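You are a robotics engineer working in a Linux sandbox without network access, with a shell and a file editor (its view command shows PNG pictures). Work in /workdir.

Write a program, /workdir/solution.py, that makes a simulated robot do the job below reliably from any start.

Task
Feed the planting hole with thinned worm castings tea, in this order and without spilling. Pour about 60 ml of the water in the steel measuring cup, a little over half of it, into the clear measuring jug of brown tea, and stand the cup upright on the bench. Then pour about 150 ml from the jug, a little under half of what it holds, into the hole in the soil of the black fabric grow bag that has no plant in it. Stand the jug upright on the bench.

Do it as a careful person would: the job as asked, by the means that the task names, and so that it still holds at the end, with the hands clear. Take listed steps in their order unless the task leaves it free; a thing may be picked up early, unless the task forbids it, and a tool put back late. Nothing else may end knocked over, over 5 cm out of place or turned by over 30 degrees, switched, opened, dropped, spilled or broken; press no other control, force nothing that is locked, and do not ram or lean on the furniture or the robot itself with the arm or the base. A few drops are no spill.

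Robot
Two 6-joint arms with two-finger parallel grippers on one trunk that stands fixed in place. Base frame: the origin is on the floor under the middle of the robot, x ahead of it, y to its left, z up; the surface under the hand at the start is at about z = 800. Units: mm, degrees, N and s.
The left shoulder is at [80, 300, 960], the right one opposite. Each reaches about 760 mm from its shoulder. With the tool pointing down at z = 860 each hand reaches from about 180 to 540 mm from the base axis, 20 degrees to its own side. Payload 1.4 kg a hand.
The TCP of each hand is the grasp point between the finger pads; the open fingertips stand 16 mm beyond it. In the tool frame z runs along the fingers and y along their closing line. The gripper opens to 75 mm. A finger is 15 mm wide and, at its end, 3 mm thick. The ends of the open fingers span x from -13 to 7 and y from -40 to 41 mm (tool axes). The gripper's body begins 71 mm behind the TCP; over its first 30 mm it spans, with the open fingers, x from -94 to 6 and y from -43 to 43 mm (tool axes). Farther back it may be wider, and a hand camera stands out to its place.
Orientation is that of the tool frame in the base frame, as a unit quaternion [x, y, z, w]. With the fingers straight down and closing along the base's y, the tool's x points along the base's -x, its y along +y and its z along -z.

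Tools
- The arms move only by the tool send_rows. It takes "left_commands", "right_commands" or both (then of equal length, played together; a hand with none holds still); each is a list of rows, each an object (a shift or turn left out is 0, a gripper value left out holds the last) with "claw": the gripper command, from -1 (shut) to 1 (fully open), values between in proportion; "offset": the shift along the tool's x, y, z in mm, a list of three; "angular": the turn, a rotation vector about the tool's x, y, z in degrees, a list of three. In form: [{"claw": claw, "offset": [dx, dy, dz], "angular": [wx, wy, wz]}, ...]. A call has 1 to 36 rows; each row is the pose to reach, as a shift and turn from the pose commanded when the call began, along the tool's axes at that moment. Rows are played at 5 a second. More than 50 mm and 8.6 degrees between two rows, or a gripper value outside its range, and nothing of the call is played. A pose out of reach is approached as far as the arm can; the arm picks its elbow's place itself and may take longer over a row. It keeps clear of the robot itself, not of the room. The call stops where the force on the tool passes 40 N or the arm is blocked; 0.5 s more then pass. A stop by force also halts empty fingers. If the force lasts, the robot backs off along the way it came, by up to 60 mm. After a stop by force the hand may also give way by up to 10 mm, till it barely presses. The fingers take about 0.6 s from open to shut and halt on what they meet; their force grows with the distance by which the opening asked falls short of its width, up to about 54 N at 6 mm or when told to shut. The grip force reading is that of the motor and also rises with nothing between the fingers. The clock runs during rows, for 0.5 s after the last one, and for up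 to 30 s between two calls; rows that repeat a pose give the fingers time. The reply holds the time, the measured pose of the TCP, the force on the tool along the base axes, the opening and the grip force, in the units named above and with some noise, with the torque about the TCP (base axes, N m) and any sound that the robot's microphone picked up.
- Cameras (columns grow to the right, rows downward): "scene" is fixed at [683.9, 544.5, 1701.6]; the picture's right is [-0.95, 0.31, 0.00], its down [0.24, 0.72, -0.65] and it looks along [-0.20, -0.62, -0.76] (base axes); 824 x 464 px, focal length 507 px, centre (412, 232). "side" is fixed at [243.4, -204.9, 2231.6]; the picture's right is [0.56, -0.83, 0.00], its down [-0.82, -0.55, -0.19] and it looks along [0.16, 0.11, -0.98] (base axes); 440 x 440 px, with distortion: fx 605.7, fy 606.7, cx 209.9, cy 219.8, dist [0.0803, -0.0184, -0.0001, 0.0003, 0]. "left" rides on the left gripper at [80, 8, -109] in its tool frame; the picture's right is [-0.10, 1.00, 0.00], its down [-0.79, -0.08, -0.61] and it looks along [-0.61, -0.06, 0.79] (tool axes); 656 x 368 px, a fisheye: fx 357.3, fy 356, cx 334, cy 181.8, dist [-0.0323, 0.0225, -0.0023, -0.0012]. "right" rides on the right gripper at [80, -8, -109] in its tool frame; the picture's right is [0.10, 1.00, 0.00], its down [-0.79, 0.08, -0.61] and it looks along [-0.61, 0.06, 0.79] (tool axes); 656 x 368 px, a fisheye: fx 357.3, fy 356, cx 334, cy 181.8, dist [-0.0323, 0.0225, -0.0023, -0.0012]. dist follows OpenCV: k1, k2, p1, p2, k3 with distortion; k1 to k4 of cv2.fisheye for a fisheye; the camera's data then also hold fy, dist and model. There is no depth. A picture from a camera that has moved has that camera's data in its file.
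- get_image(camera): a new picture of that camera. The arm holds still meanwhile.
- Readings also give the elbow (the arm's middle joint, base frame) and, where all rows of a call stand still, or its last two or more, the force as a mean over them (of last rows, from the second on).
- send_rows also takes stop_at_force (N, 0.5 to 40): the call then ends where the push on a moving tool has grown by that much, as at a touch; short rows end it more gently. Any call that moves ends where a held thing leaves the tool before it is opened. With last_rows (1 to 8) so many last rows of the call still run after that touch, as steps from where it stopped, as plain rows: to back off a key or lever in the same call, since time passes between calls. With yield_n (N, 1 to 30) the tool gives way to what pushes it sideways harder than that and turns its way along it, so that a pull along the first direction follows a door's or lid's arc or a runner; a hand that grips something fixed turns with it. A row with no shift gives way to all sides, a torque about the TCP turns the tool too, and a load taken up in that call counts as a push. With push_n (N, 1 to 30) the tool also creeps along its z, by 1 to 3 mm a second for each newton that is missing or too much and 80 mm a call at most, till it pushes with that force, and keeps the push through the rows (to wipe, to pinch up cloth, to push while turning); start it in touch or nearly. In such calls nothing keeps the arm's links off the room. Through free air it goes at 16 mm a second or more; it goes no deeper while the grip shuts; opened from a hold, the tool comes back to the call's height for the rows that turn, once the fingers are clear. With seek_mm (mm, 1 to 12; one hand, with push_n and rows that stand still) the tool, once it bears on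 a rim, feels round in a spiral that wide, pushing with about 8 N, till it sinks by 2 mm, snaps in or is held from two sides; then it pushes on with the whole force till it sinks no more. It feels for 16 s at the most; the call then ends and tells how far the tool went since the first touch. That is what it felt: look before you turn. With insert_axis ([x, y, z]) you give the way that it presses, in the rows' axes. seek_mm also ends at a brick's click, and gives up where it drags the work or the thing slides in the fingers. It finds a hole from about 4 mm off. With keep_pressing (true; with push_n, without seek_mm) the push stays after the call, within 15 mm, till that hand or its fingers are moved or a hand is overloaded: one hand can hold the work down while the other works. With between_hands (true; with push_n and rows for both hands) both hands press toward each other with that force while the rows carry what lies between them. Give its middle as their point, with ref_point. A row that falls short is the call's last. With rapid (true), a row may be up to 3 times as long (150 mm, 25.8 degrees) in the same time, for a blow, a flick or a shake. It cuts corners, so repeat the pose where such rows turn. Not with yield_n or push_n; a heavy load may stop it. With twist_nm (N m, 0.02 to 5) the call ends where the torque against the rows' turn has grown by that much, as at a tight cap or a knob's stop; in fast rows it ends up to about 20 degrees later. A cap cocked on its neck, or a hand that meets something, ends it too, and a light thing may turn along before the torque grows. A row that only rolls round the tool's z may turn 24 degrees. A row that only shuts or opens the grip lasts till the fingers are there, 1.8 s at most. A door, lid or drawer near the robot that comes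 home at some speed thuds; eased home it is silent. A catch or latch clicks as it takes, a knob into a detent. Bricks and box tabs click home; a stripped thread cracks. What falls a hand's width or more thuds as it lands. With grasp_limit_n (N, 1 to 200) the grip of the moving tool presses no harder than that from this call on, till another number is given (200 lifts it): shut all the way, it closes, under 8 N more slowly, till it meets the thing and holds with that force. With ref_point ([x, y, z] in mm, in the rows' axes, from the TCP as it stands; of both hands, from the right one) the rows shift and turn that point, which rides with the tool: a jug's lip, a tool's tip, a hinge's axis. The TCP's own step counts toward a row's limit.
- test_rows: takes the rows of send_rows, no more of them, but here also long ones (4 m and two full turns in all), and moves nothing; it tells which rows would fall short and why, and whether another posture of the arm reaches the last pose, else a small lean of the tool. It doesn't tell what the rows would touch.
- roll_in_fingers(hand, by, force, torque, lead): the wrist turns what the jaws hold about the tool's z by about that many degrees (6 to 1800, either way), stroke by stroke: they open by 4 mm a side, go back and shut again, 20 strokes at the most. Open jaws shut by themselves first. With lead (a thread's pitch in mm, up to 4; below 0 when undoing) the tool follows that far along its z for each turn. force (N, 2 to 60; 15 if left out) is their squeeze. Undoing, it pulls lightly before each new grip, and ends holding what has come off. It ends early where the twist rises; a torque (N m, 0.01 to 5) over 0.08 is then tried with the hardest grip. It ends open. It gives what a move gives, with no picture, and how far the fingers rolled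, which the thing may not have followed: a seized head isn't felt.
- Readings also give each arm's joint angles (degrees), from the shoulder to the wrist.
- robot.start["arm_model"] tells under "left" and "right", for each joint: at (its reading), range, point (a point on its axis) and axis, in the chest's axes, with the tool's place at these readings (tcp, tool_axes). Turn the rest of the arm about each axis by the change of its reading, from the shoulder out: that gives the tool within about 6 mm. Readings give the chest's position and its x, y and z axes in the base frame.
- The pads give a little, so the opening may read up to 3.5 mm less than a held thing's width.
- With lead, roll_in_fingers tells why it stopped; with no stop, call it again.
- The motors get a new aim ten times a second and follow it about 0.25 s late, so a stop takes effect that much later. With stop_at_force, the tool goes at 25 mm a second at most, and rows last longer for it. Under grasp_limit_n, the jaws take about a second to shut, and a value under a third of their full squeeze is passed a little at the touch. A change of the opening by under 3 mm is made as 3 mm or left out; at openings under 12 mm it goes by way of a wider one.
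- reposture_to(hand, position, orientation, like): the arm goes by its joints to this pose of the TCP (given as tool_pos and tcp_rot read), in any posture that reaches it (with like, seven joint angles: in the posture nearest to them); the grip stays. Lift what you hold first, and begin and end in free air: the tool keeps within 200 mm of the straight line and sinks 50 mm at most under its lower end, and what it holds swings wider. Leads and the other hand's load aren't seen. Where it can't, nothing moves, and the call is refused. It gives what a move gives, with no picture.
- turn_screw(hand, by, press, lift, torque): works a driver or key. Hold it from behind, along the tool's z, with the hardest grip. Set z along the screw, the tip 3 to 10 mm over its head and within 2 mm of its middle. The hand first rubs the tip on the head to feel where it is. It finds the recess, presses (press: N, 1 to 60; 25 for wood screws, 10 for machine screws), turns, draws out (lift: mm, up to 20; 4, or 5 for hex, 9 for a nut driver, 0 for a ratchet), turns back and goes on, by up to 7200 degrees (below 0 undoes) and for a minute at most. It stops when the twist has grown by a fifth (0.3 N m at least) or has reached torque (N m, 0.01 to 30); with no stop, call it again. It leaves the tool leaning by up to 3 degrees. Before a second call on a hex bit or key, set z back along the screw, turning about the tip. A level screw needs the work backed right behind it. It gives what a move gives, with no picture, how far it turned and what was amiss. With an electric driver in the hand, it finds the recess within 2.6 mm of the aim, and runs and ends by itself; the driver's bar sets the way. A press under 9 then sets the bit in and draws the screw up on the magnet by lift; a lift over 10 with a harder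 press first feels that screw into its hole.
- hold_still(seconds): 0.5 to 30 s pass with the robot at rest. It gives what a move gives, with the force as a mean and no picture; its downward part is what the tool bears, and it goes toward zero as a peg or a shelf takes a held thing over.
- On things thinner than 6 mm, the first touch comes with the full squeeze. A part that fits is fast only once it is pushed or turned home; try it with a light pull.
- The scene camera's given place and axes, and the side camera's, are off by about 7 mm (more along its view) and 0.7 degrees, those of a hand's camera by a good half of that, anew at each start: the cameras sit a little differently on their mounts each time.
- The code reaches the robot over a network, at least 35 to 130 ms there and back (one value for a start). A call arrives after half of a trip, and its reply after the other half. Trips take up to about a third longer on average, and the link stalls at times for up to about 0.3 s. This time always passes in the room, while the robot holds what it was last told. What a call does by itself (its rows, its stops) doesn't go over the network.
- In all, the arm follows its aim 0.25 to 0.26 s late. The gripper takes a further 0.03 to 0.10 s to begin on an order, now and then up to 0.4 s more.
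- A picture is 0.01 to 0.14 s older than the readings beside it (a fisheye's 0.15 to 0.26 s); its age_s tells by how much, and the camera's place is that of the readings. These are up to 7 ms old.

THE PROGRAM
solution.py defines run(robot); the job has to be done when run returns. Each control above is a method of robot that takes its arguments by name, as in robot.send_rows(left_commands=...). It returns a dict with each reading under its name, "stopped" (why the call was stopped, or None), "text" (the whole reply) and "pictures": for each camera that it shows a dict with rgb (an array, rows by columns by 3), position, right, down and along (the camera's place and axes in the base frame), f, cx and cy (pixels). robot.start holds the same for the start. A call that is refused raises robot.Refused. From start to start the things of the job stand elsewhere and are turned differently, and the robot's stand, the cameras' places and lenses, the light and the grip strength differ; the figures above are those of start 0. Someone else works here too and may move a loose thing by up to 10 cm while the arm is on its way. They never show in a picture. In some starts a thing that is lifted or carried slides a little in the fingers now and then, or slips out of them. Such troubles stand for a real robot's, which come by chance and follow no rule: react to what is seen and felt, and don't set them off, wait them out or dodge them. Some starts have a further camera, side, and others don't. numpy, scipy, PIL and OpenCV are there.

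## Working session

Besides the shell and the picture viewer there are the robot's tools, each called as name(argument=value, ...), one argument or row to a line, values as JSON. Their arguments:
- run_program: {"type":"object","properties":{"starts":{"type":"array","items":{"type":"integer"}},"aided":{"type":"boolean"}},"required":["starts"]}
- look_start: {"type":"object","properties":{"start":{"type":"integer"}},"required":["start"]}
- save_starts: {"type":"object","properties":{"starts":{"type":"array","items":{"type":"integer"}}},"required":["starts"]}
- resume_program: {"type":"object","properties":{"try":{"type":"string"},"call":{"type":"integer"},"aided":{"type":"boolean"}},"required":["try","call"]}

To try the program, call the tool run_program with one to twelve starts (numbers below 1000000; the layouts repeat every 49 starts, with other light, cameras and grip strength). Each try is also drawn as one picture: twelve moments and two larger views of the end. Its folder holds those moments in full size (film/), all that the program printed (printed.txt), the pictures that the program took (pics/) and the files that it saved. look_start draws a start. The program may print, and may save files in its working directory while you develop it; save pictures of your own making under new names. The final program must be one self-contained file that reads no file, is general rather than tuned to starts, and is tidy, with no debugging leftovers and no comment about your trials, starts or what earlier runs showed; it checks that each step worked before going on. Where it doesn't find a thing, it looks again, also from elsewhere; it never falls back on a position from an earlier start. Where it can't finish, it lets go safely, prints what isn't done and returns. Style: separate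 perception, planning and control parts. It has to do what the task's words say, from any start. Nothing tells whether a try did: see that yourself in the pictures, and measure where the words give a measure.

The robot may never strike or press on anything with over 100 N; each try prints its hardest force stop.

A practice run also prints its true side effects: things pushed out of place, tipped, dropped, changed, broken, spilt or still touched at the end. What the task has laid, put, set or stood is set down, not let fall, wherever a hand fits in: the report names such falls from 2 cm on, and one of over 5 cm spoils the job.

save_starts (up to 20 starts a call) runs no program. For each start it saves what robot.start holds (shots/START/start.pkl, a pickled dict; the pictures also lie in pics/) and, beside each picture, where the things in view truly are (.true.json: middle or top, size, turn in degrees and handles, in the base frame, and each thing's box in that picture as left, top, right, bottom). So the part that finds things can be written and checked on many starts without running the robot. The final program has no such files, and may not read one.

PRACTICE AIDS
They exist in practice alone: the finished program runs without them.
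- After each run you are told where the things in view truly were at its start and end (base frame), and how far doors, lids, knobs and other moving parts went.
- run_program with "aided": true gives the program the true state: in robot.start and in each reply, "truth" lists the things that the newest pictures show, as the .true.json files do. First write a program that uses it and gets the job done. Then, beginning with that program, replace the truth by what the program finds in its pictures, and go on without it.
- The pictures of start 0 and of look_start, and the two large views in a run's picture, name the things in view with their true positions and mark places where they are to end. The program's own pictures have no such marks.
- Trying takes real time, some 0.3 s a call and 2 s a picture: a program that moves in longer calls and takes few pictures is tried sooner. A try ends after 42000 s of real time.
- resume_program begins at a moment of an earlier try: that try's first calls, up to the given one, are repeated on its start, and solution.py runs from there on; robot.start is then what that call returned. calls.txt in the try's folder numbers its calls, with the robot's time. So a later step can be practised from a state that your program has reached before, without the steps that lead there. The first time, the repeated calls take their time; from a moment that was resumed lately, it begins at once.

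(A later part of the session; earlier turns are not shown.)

View /tmp/m.png

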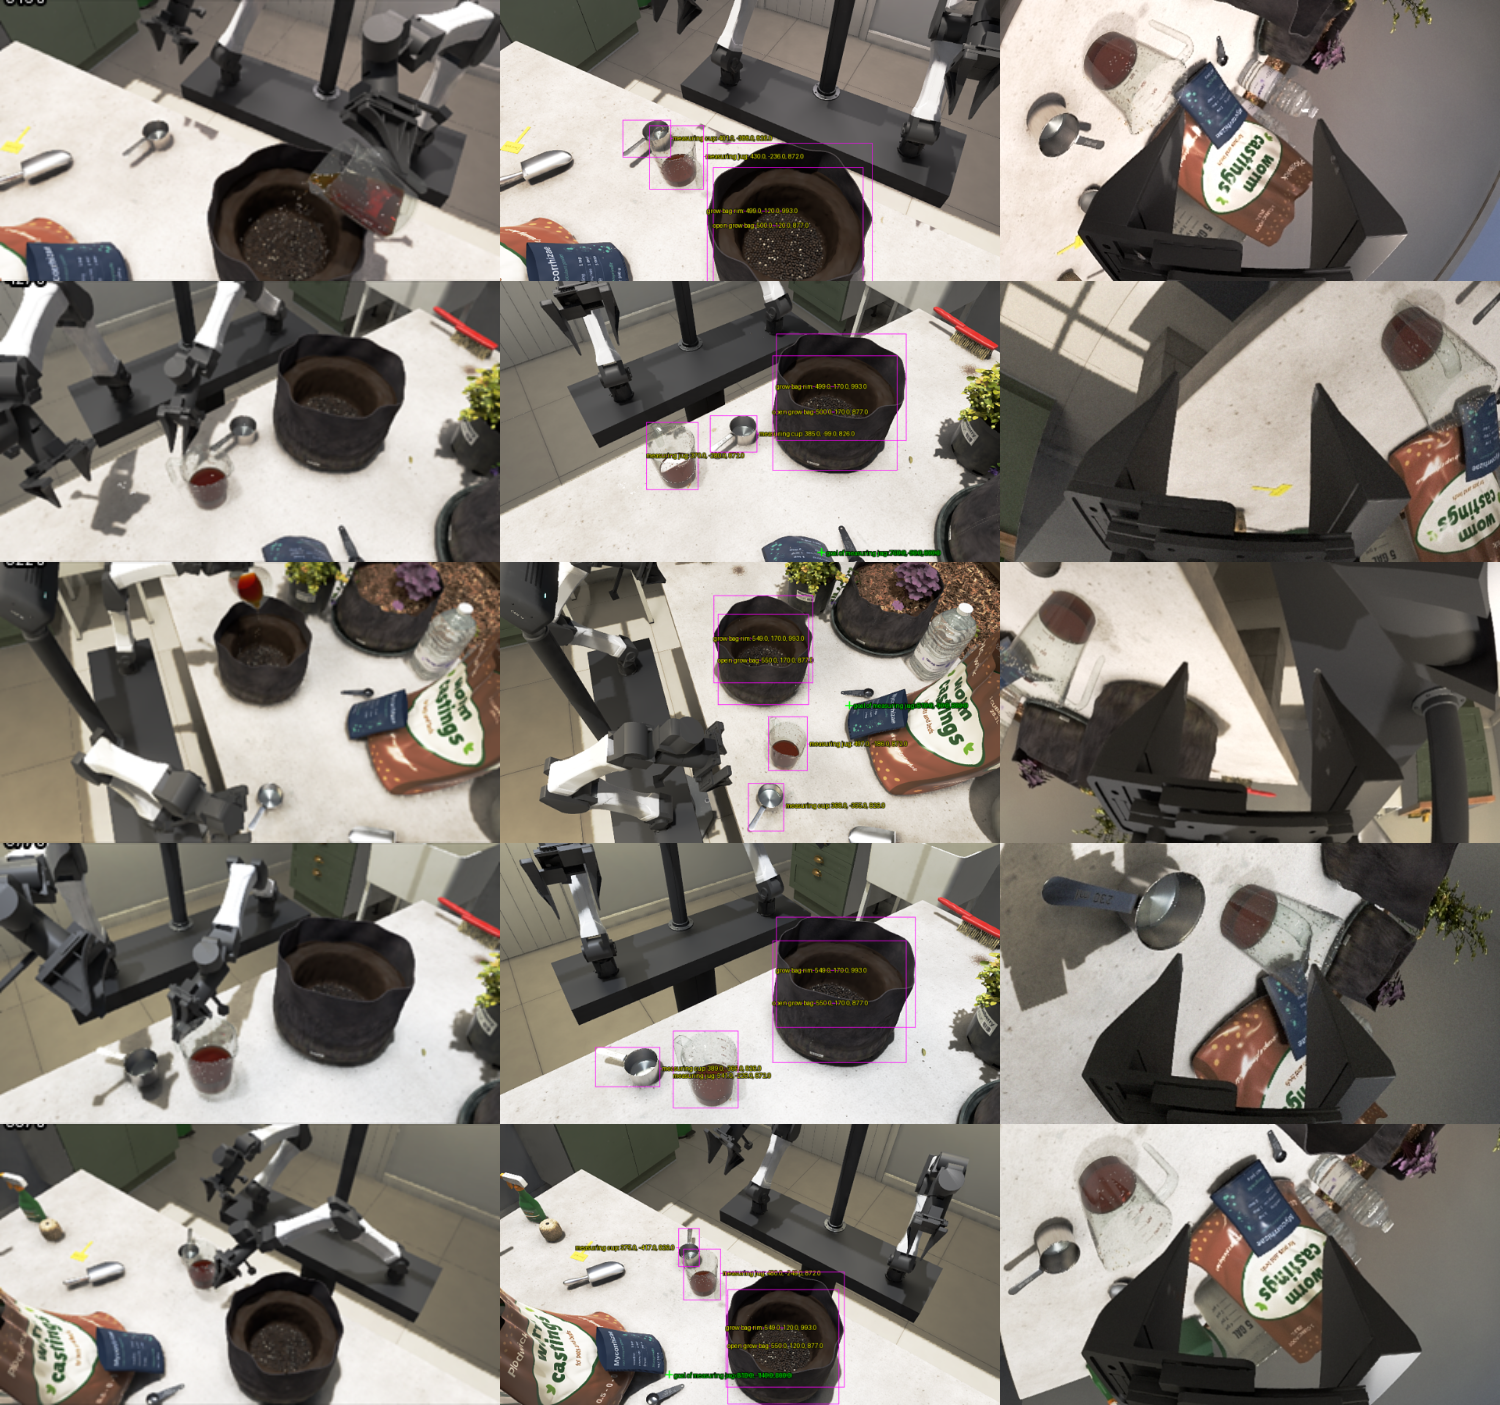

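run_program(
  starts=[567,578,589,600],
  aided=false,
)

```text
start 567: the program ran to its end; ended at 845 s after 452 calls; force stops 0; side effects: none; picture: runs/031_start567/film.png
truly, at the start (base frame, mm): measuring cup middle [325.0, -142.0, 826.0], turned -112.0 degrees; measuring jug middle [553.0, -176.0, 872.0], turned -90.0 degrees; potting bench top [760.0, -40.0, 800.0], turned -90.0 degrees; open grow bag middle [500.0, 221.0, 877.0], turned -90.0 degrees; potting scoop middle [635.0, -520.0, 821.0], turned -28.0 degrees; grow bag rim middle [500.0, 220.0, 993.0]; mycorrhizae pouch middle [759.0, -122.0, 854.0], turned -121.0 degrees; plant label middle [570.0, -665.0, 801.0], turned -75.0 degrees; pouch top middle [819.0, -157.0, 927.0]
truly, at the end (base frame, mm): measuring cup middle [328.0, -37.0, 826.0], turned -179.0 degrees; measuring jug middle [449.0, -274.0, 872.0], turned -135.0 degrees; potting bench top [760.0, -40.0, 800.0], turned -90.0 degrees; open grow bag middle [500.0, 220.0, 877.0], turned -90.0 degrees; grow bag rim middle [499.0, 220.0, 993.0]
Held up: the cup has slid in the fingers.
Held up: the cup does not show where it was.
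Water added: 60 ml. Tea poured: 153 ml.

start 578: the program ran to its end; ended at 689 s after 360 calls; force stops 0; side effects: none; picture: runs/031_start578/film.png
truly, at the start (base frame, mm): measuring cup middle [426.0, -261.0, 826.0], turned -104.0 degrees; measuring jug middle [563.0, -167.0, 872.0], turned -86.0 degrees; potting bench top [810.0, -90.0, 800.0], turned -90.0 degrees; open grow bag middle [550.0, 170.0, 877.0], turned -90.0 degrees; grow bag rim middle [550.0, 170.0, 993.0]; potting scoop middle [685.0, -570.0, 821.0], turned -28.0 degrees; mycorrhizae pouch middle [809.0, -172.0, 854.0], turned -121.0 degrees
truly, at the end (base frame, mm): measuring cup middle [477.0, -386.0, 826.0], turned -105.0 degrees; measuring jug middle [404.0, -91.0, 872.0], turned -159.0 degrees; potting bench top [810.0, -90.0, 800.0], turned -90.0 degrees; open grow bag middle [550.0, 170.0, 877.0], turned -90.0 degrees; grow bag rim middle [549.0, 169.0, 993.0]
Water added: 55 ml. Tea poured: 157 ml.

start 589: the program ran to its end; ended at 519 s after 306 calls; force stops 0; side effects: none; picture: runs/031_start589/film.png
truly, at the start (base frame, mm): measuring cup middle [322.0, -68.0, 826.0], turned 73.0 degrees; measuring jug middle [517.0, -213.0, 872.0], turned 60.0 degrees; potting bench top [760.0, -40.0, 800.0], turned -90.0 degrees; open grow bag middle [500.0, 221.0, 877.0], turned -90.0 degrees; grow bag rim middle [500.0, 220.0, 993.0]; potting scoop middle [635.0, -520.0, 821.0], turned -28.0 degrees
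truly, at the end (base frame, mm): measuring cup middle [358.0, -315.0, 826.0], turned 85.0 degrees; measuring jug middle [517.0, -212.0, 872.0], turned 56.0 degrees; potting bench top [760.0, -40.0, 800.0], turned -90.0 degrees; open grow bag middle [500.0, 220.0, 877.0], turned -90.0 degrees; grow bag rim middle [500.0, 220.0, 993.0]
Water added: 57 ml. Tea poured: 142 ml.

start 600: the program ran to its end; ended at 796 s after 444 calls; force stops 0; side effects: spilled 30 ml or g; something was spilt; picture: runs/031_start600/film.png
truly, at the start (base frame, mm): measuring cup middle [372.0, -186.0, 826.0], turned 150.0 degrees; measuring jug middle [591.0, -183.0, 872.0], turned 84.0 degrees; potting bench top [810.0, -90.0, 800.0], turned -90.0 degrees; open grow bag middle [550.0, 171.0, 877.0], turned -90.0 degrees; grow bag rim middle [550.0, 170.0, 993.0]; potting scoop middle [685.0, -570.0, 821.0], turned -28.0 degrees; dry leaf middle [776.0, 289.0, 802.0], turned -48.0 degrees; mycorrhizae pouch middle [809.0, -172.0, 854.0], turned -121.0 degrees
truly, at the end (base frame, mm): measuring cup middle [378.0, -178.0, 826.0], turned 125.0 degrees; measuring jug middle [595.0, -189.0, 872.0], turned 84.0 degrees; potting bench top [810.0, -90.0, 800.0], turned -90.0 degrees; open grow bag middle [550.0, 170.0, 877.0], turned -90.0 degrees; grow bag rim middle [549.0, 170.0, 993.0]
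Held up: the cup was not found standing on the bench.
Held up: the right arm's move ended early (stopped in row 5 (right hand): the held thing left the tool; the commanded pose is now the measured one).
Water added: 56 ml. Tea poured: 144 ml.
```

```bash
cd /workdir; cmp solution.py runs/031_start600/solution.py && echo same; ls runs/031_start600/film | tr '\n' ' '; ls runs/031_start600/pics | grep png | tr '\n' ' '; python3 - <<'E'
import glob,cv2,numpy as np
fs=sorted(glob.glob('/workdir/runs/031_start600/pics/*.png'))
fs=[f for f in fs if 'left' in f or 'right' in f][-54:]
ims=[cv2.putText(cv2.resize(cv2.imread(f),(328,184),interpolation=cv2.INTER_AREA),f.split('/')[-1][:-4],(3,14),0,.5,(0,0,255),1) for f in fs]
ims+=[0*ims[0]]*(-len(ims)%6)
cv2.imwrite('/tmp/m.png',np.vstack([np.hstack(ims[k:k+6]) for k in range(0,len(ims),6)]))
E
```

```text
same
00_0s.png 01_33s.png 02_64s.png 03_86s.png 04_128s.png 05_186s.png 06_265s.png 07_371s.png 08_523s.png 09_605s.png 10_693s.png 11_796s.png 000_left.png 000_right.png 000_scene.png 000_side.png 007_scene.png 008_side.png 012_right.png 018_right.png 043_right.png 057_right.png 063_scene.png 064_side.png 069_right.png 076_right.png 081_right.png 086_right.png 093_right.png 098_right.png 103_right.png 107_right.png 113_left.png 118_left.png 123_left.png 127_left.png 132_left.png 140_right.png 146_right.png 151_right.png 156_left.png 160_left.png 175_right.png 180_right.png 186_right.png 191_right.png 197_right.png 202_right.png 207_left.png 213_left.png 222_left.png 223_right.png 225_right.png 245_left.png 246_right.png 248_right.png 266_left.png 267_right.png 269_right.png 288_left.png 289_right.png 291_right.png 313_left.png 314_right.png 317_right.png 336_left.png 339_right.png 357_right.png 361_right.png 366_right.png 370_right.png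 376_right.png 380_right.png 395_right.png 396_scene.png 397_side.png 423_right.png 424_scene.png 425_side.png 456_right.png 478_right.png 483_right.png 487_right.png 491_right.png 
```

View /workdir/runs/031_start600/film.png

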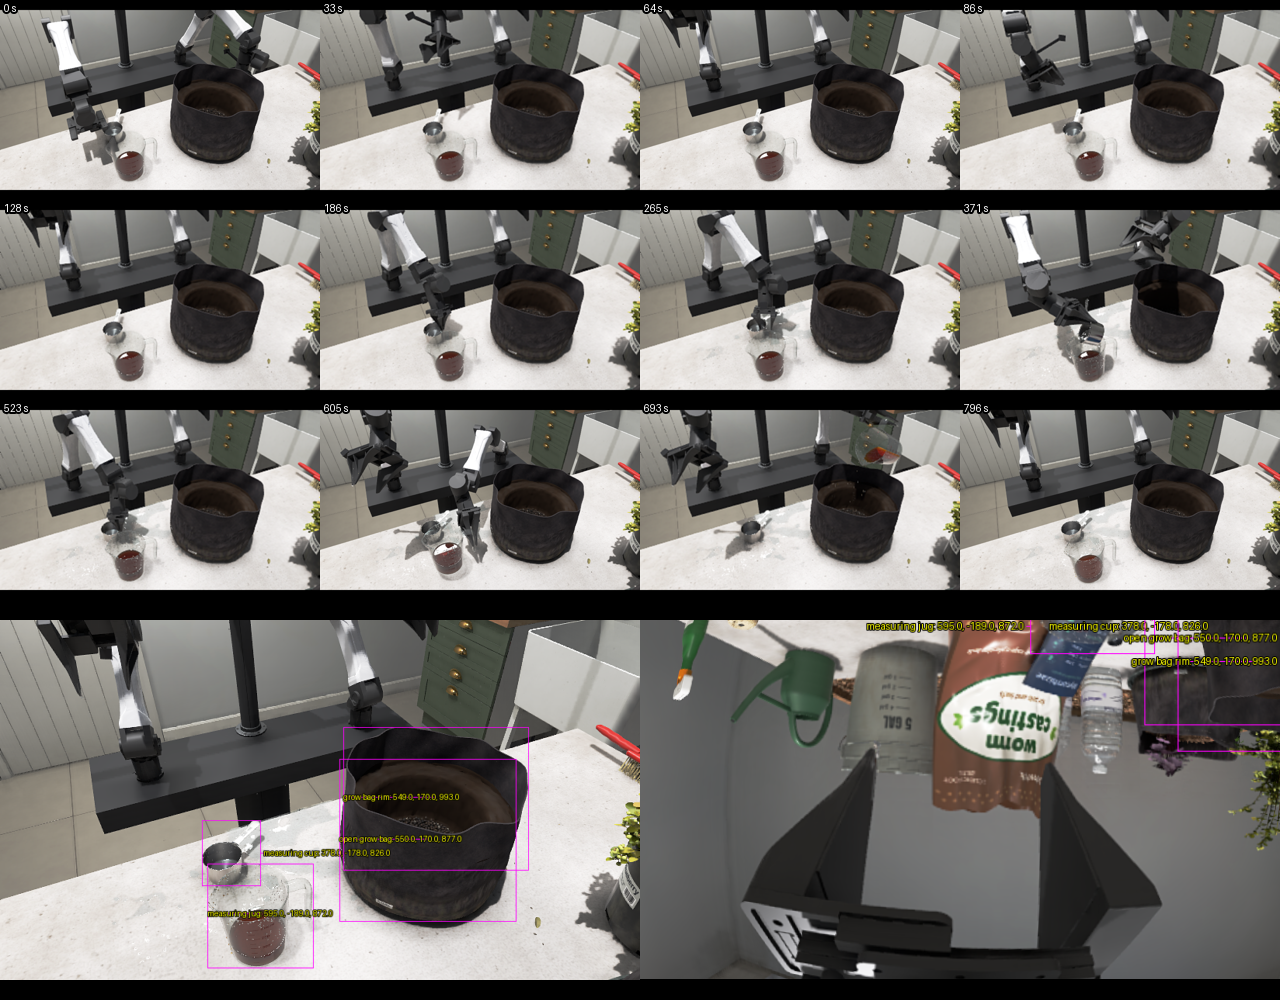

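View /tmp/m.png

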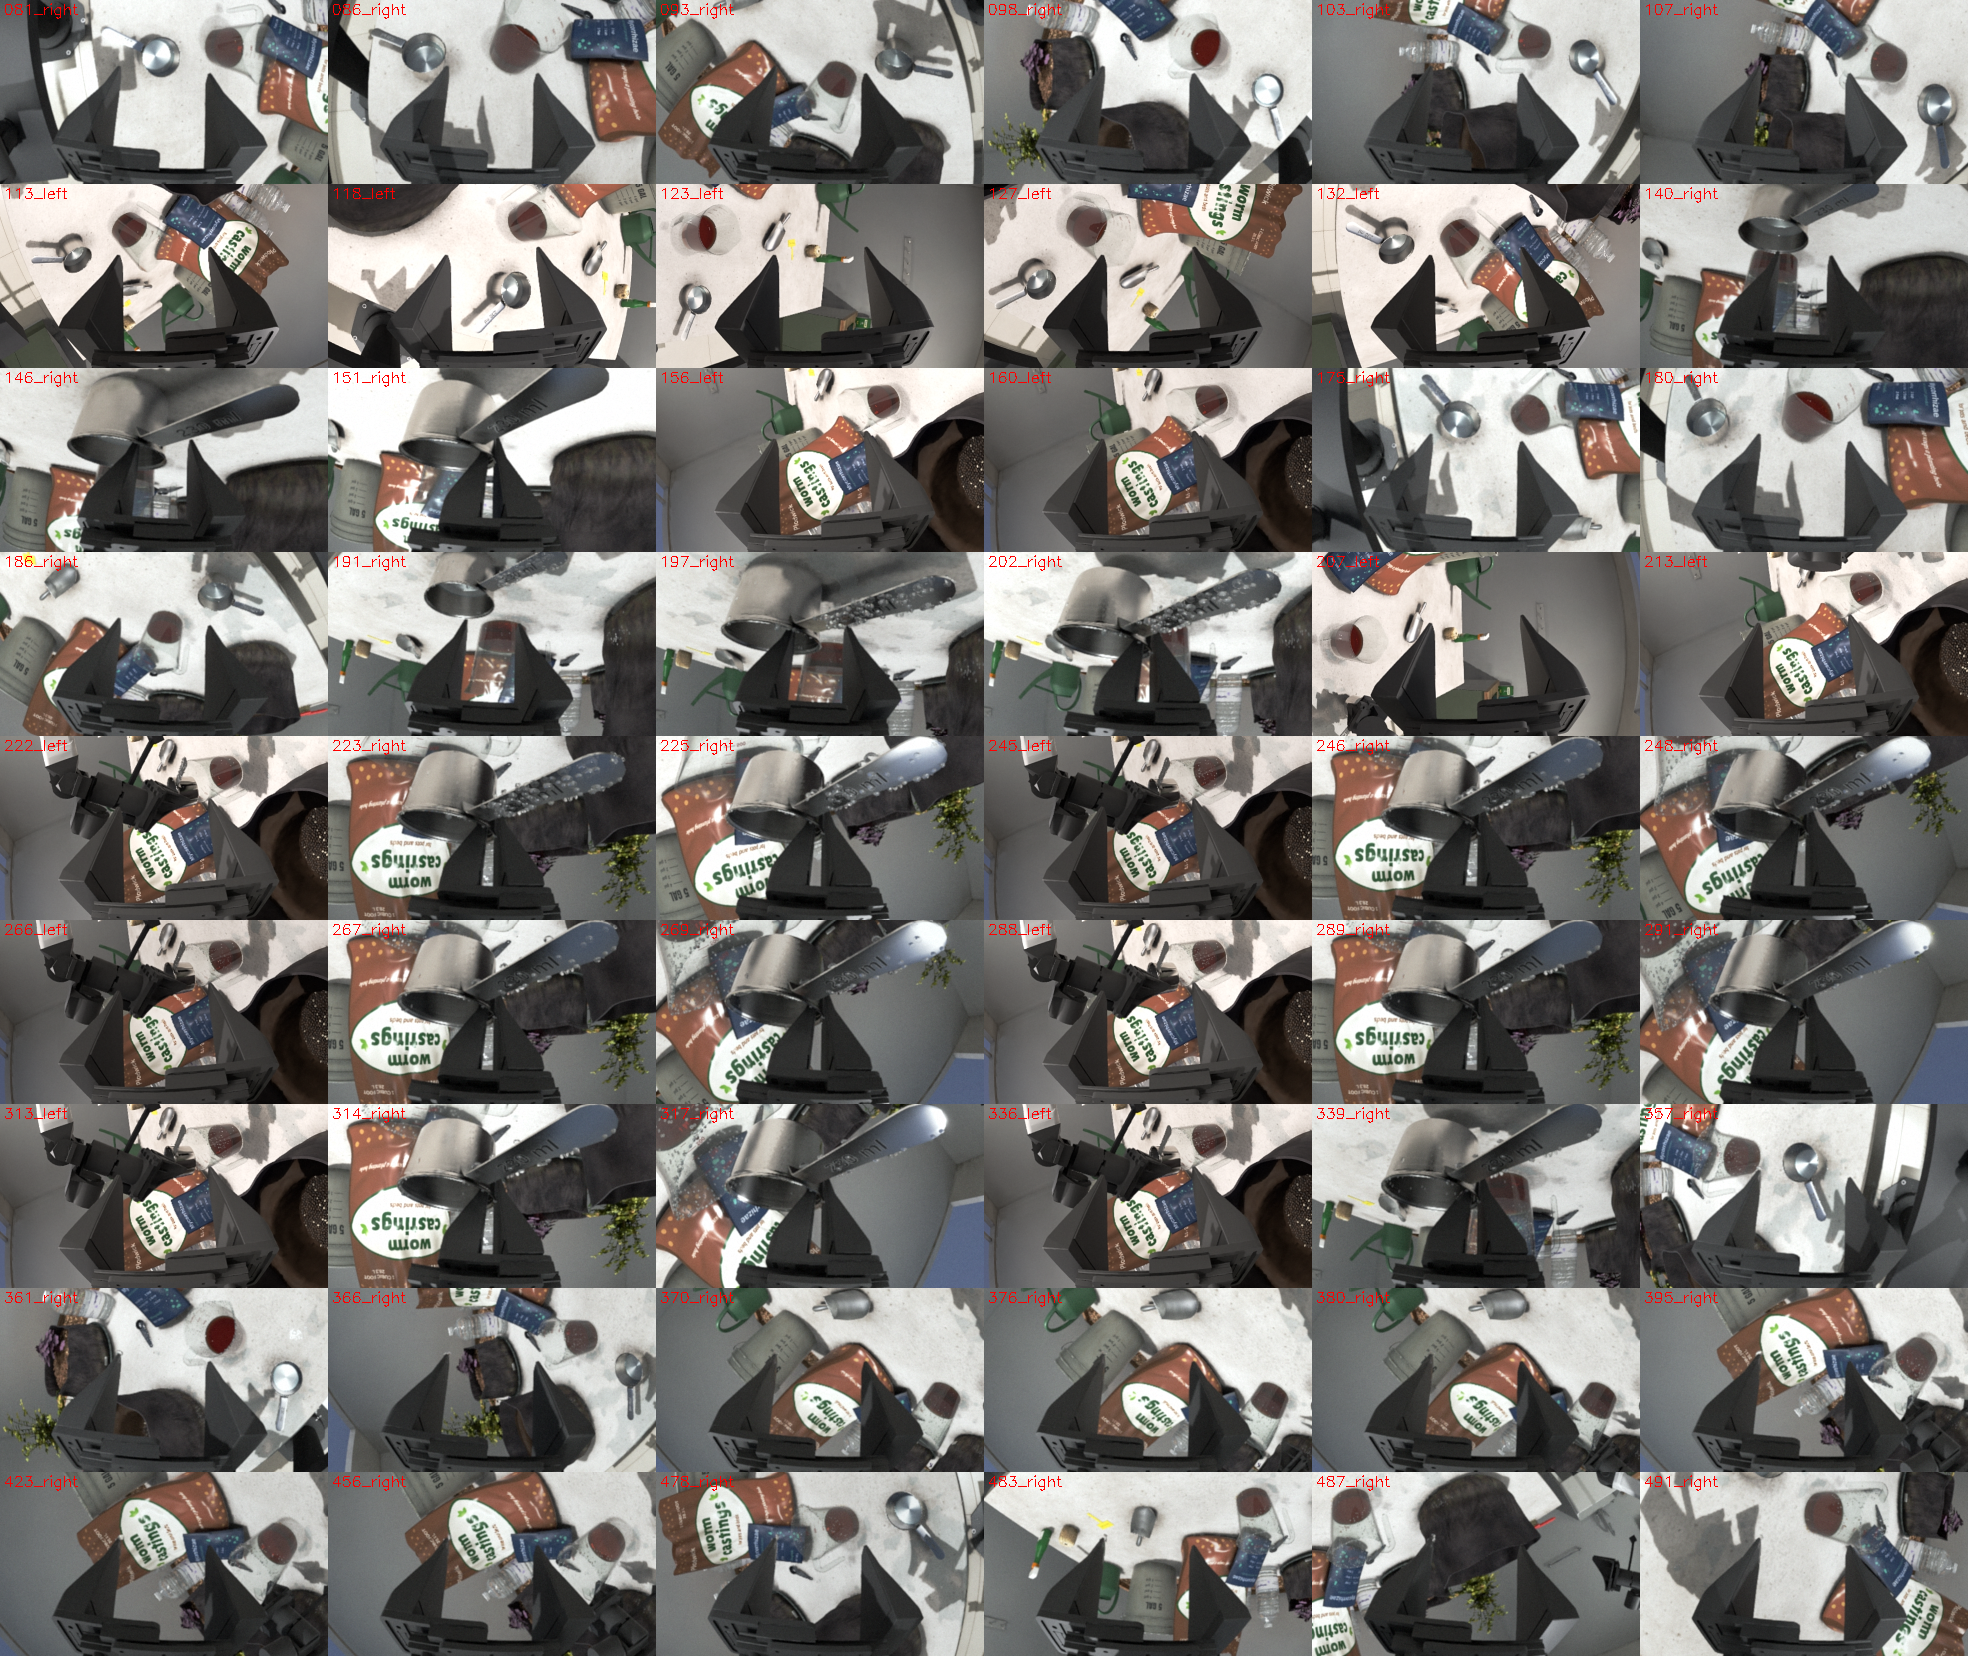

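```bash
cd /workdir && python3 -m py_compile solution.py && echo compiles && wc -l solution.py && ls -dt runs/* | head -8 && for d in runs/031_*; do [ -f $d/solution.py ] && cmp $d/solution.py solution.py && echo "same as $d"; done; grep -nE "open\(|pickle|imwrite|truth|np\.save|np\.load" solution.py
```

```text
compiles
2081 solution.py
runs/031_start600
runs/031_start567
runs/031_start578
runs/031_start589
runs/030_start556
runs/030_start545
runs/030_start534
runs/030_start512
same as runs/031_start567
same as runs/031_start578
same as runs/031_start589
same as runs/031_start600
```

```bash
cd /workdir; for d in runs/029_* runs/030_* runs/031_*; do a=$(find $d -type f -printf '%T@\n' | sort -n | head -1); b=$(find $d -type f -printf '%T@\n' | sort -n | tail -1); echo "$d first $(date -d @${a%.*} +%T) last $(date -d @${b%.*} +%T) calls $(wc -l < $d/calls.txt) pics $(ls $d/pics/*.png 2>/dev/null | wc -l)"; done; stat -c '%y' solution.py
```

```text
runs/029_start155 first 00:00:00 last 22:10:42 calls 362 pics 77
runs/029_start156 first 00:00:00 last 21:46:06 calls 340 pics 78
runs/029_start162 first 00:00:00 last 21:49:48 calls 321 pics 72
runs/029_start163 first 00:00:00 last 21:44:03 calls 381 pics 82
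runs/029_start168 first 00:00:00 last 21:52:50 calls 343 pics 73
runs/029_start173 first 00:00:00 last 22:03:35 calls 420 pics 90
runs/029_start184 first 00:00:00 last 21:57:02 calls 414 pics 90
runs/030_start501 first 00:00:00 last 22:22:32 calls 98 pics 24
runs/030_start512 first 00:00:00 last 23:41:13 calls 359 pics 55
runs/030_start523 first 00:00:00 last 23:33:33 calls 343 pics 54
runs/030_start534 first 00:00:00 last 23:43:32 calls 346 pics 57
runs/030_start545 first 00:00:00 last 23:43:36 calls 458 pics 74
runs/030_start556 first 00:00:00 last 23:43:44 calls 366 pics 59
runs/031_start567 first 00:00:00 last 01:43:27 calls 452 pics 75
runs/031_start578 first 00:00:00 last 01:27:54 calls 360 pics 56
runs/031_start589 first 00:00:00 last 01:16:31 calls 306 pics 50
runs/031_start600 first 00:00:00 last 01:53:41 calls 444 pics 72
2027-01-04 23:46:03.538649580 +0000
```

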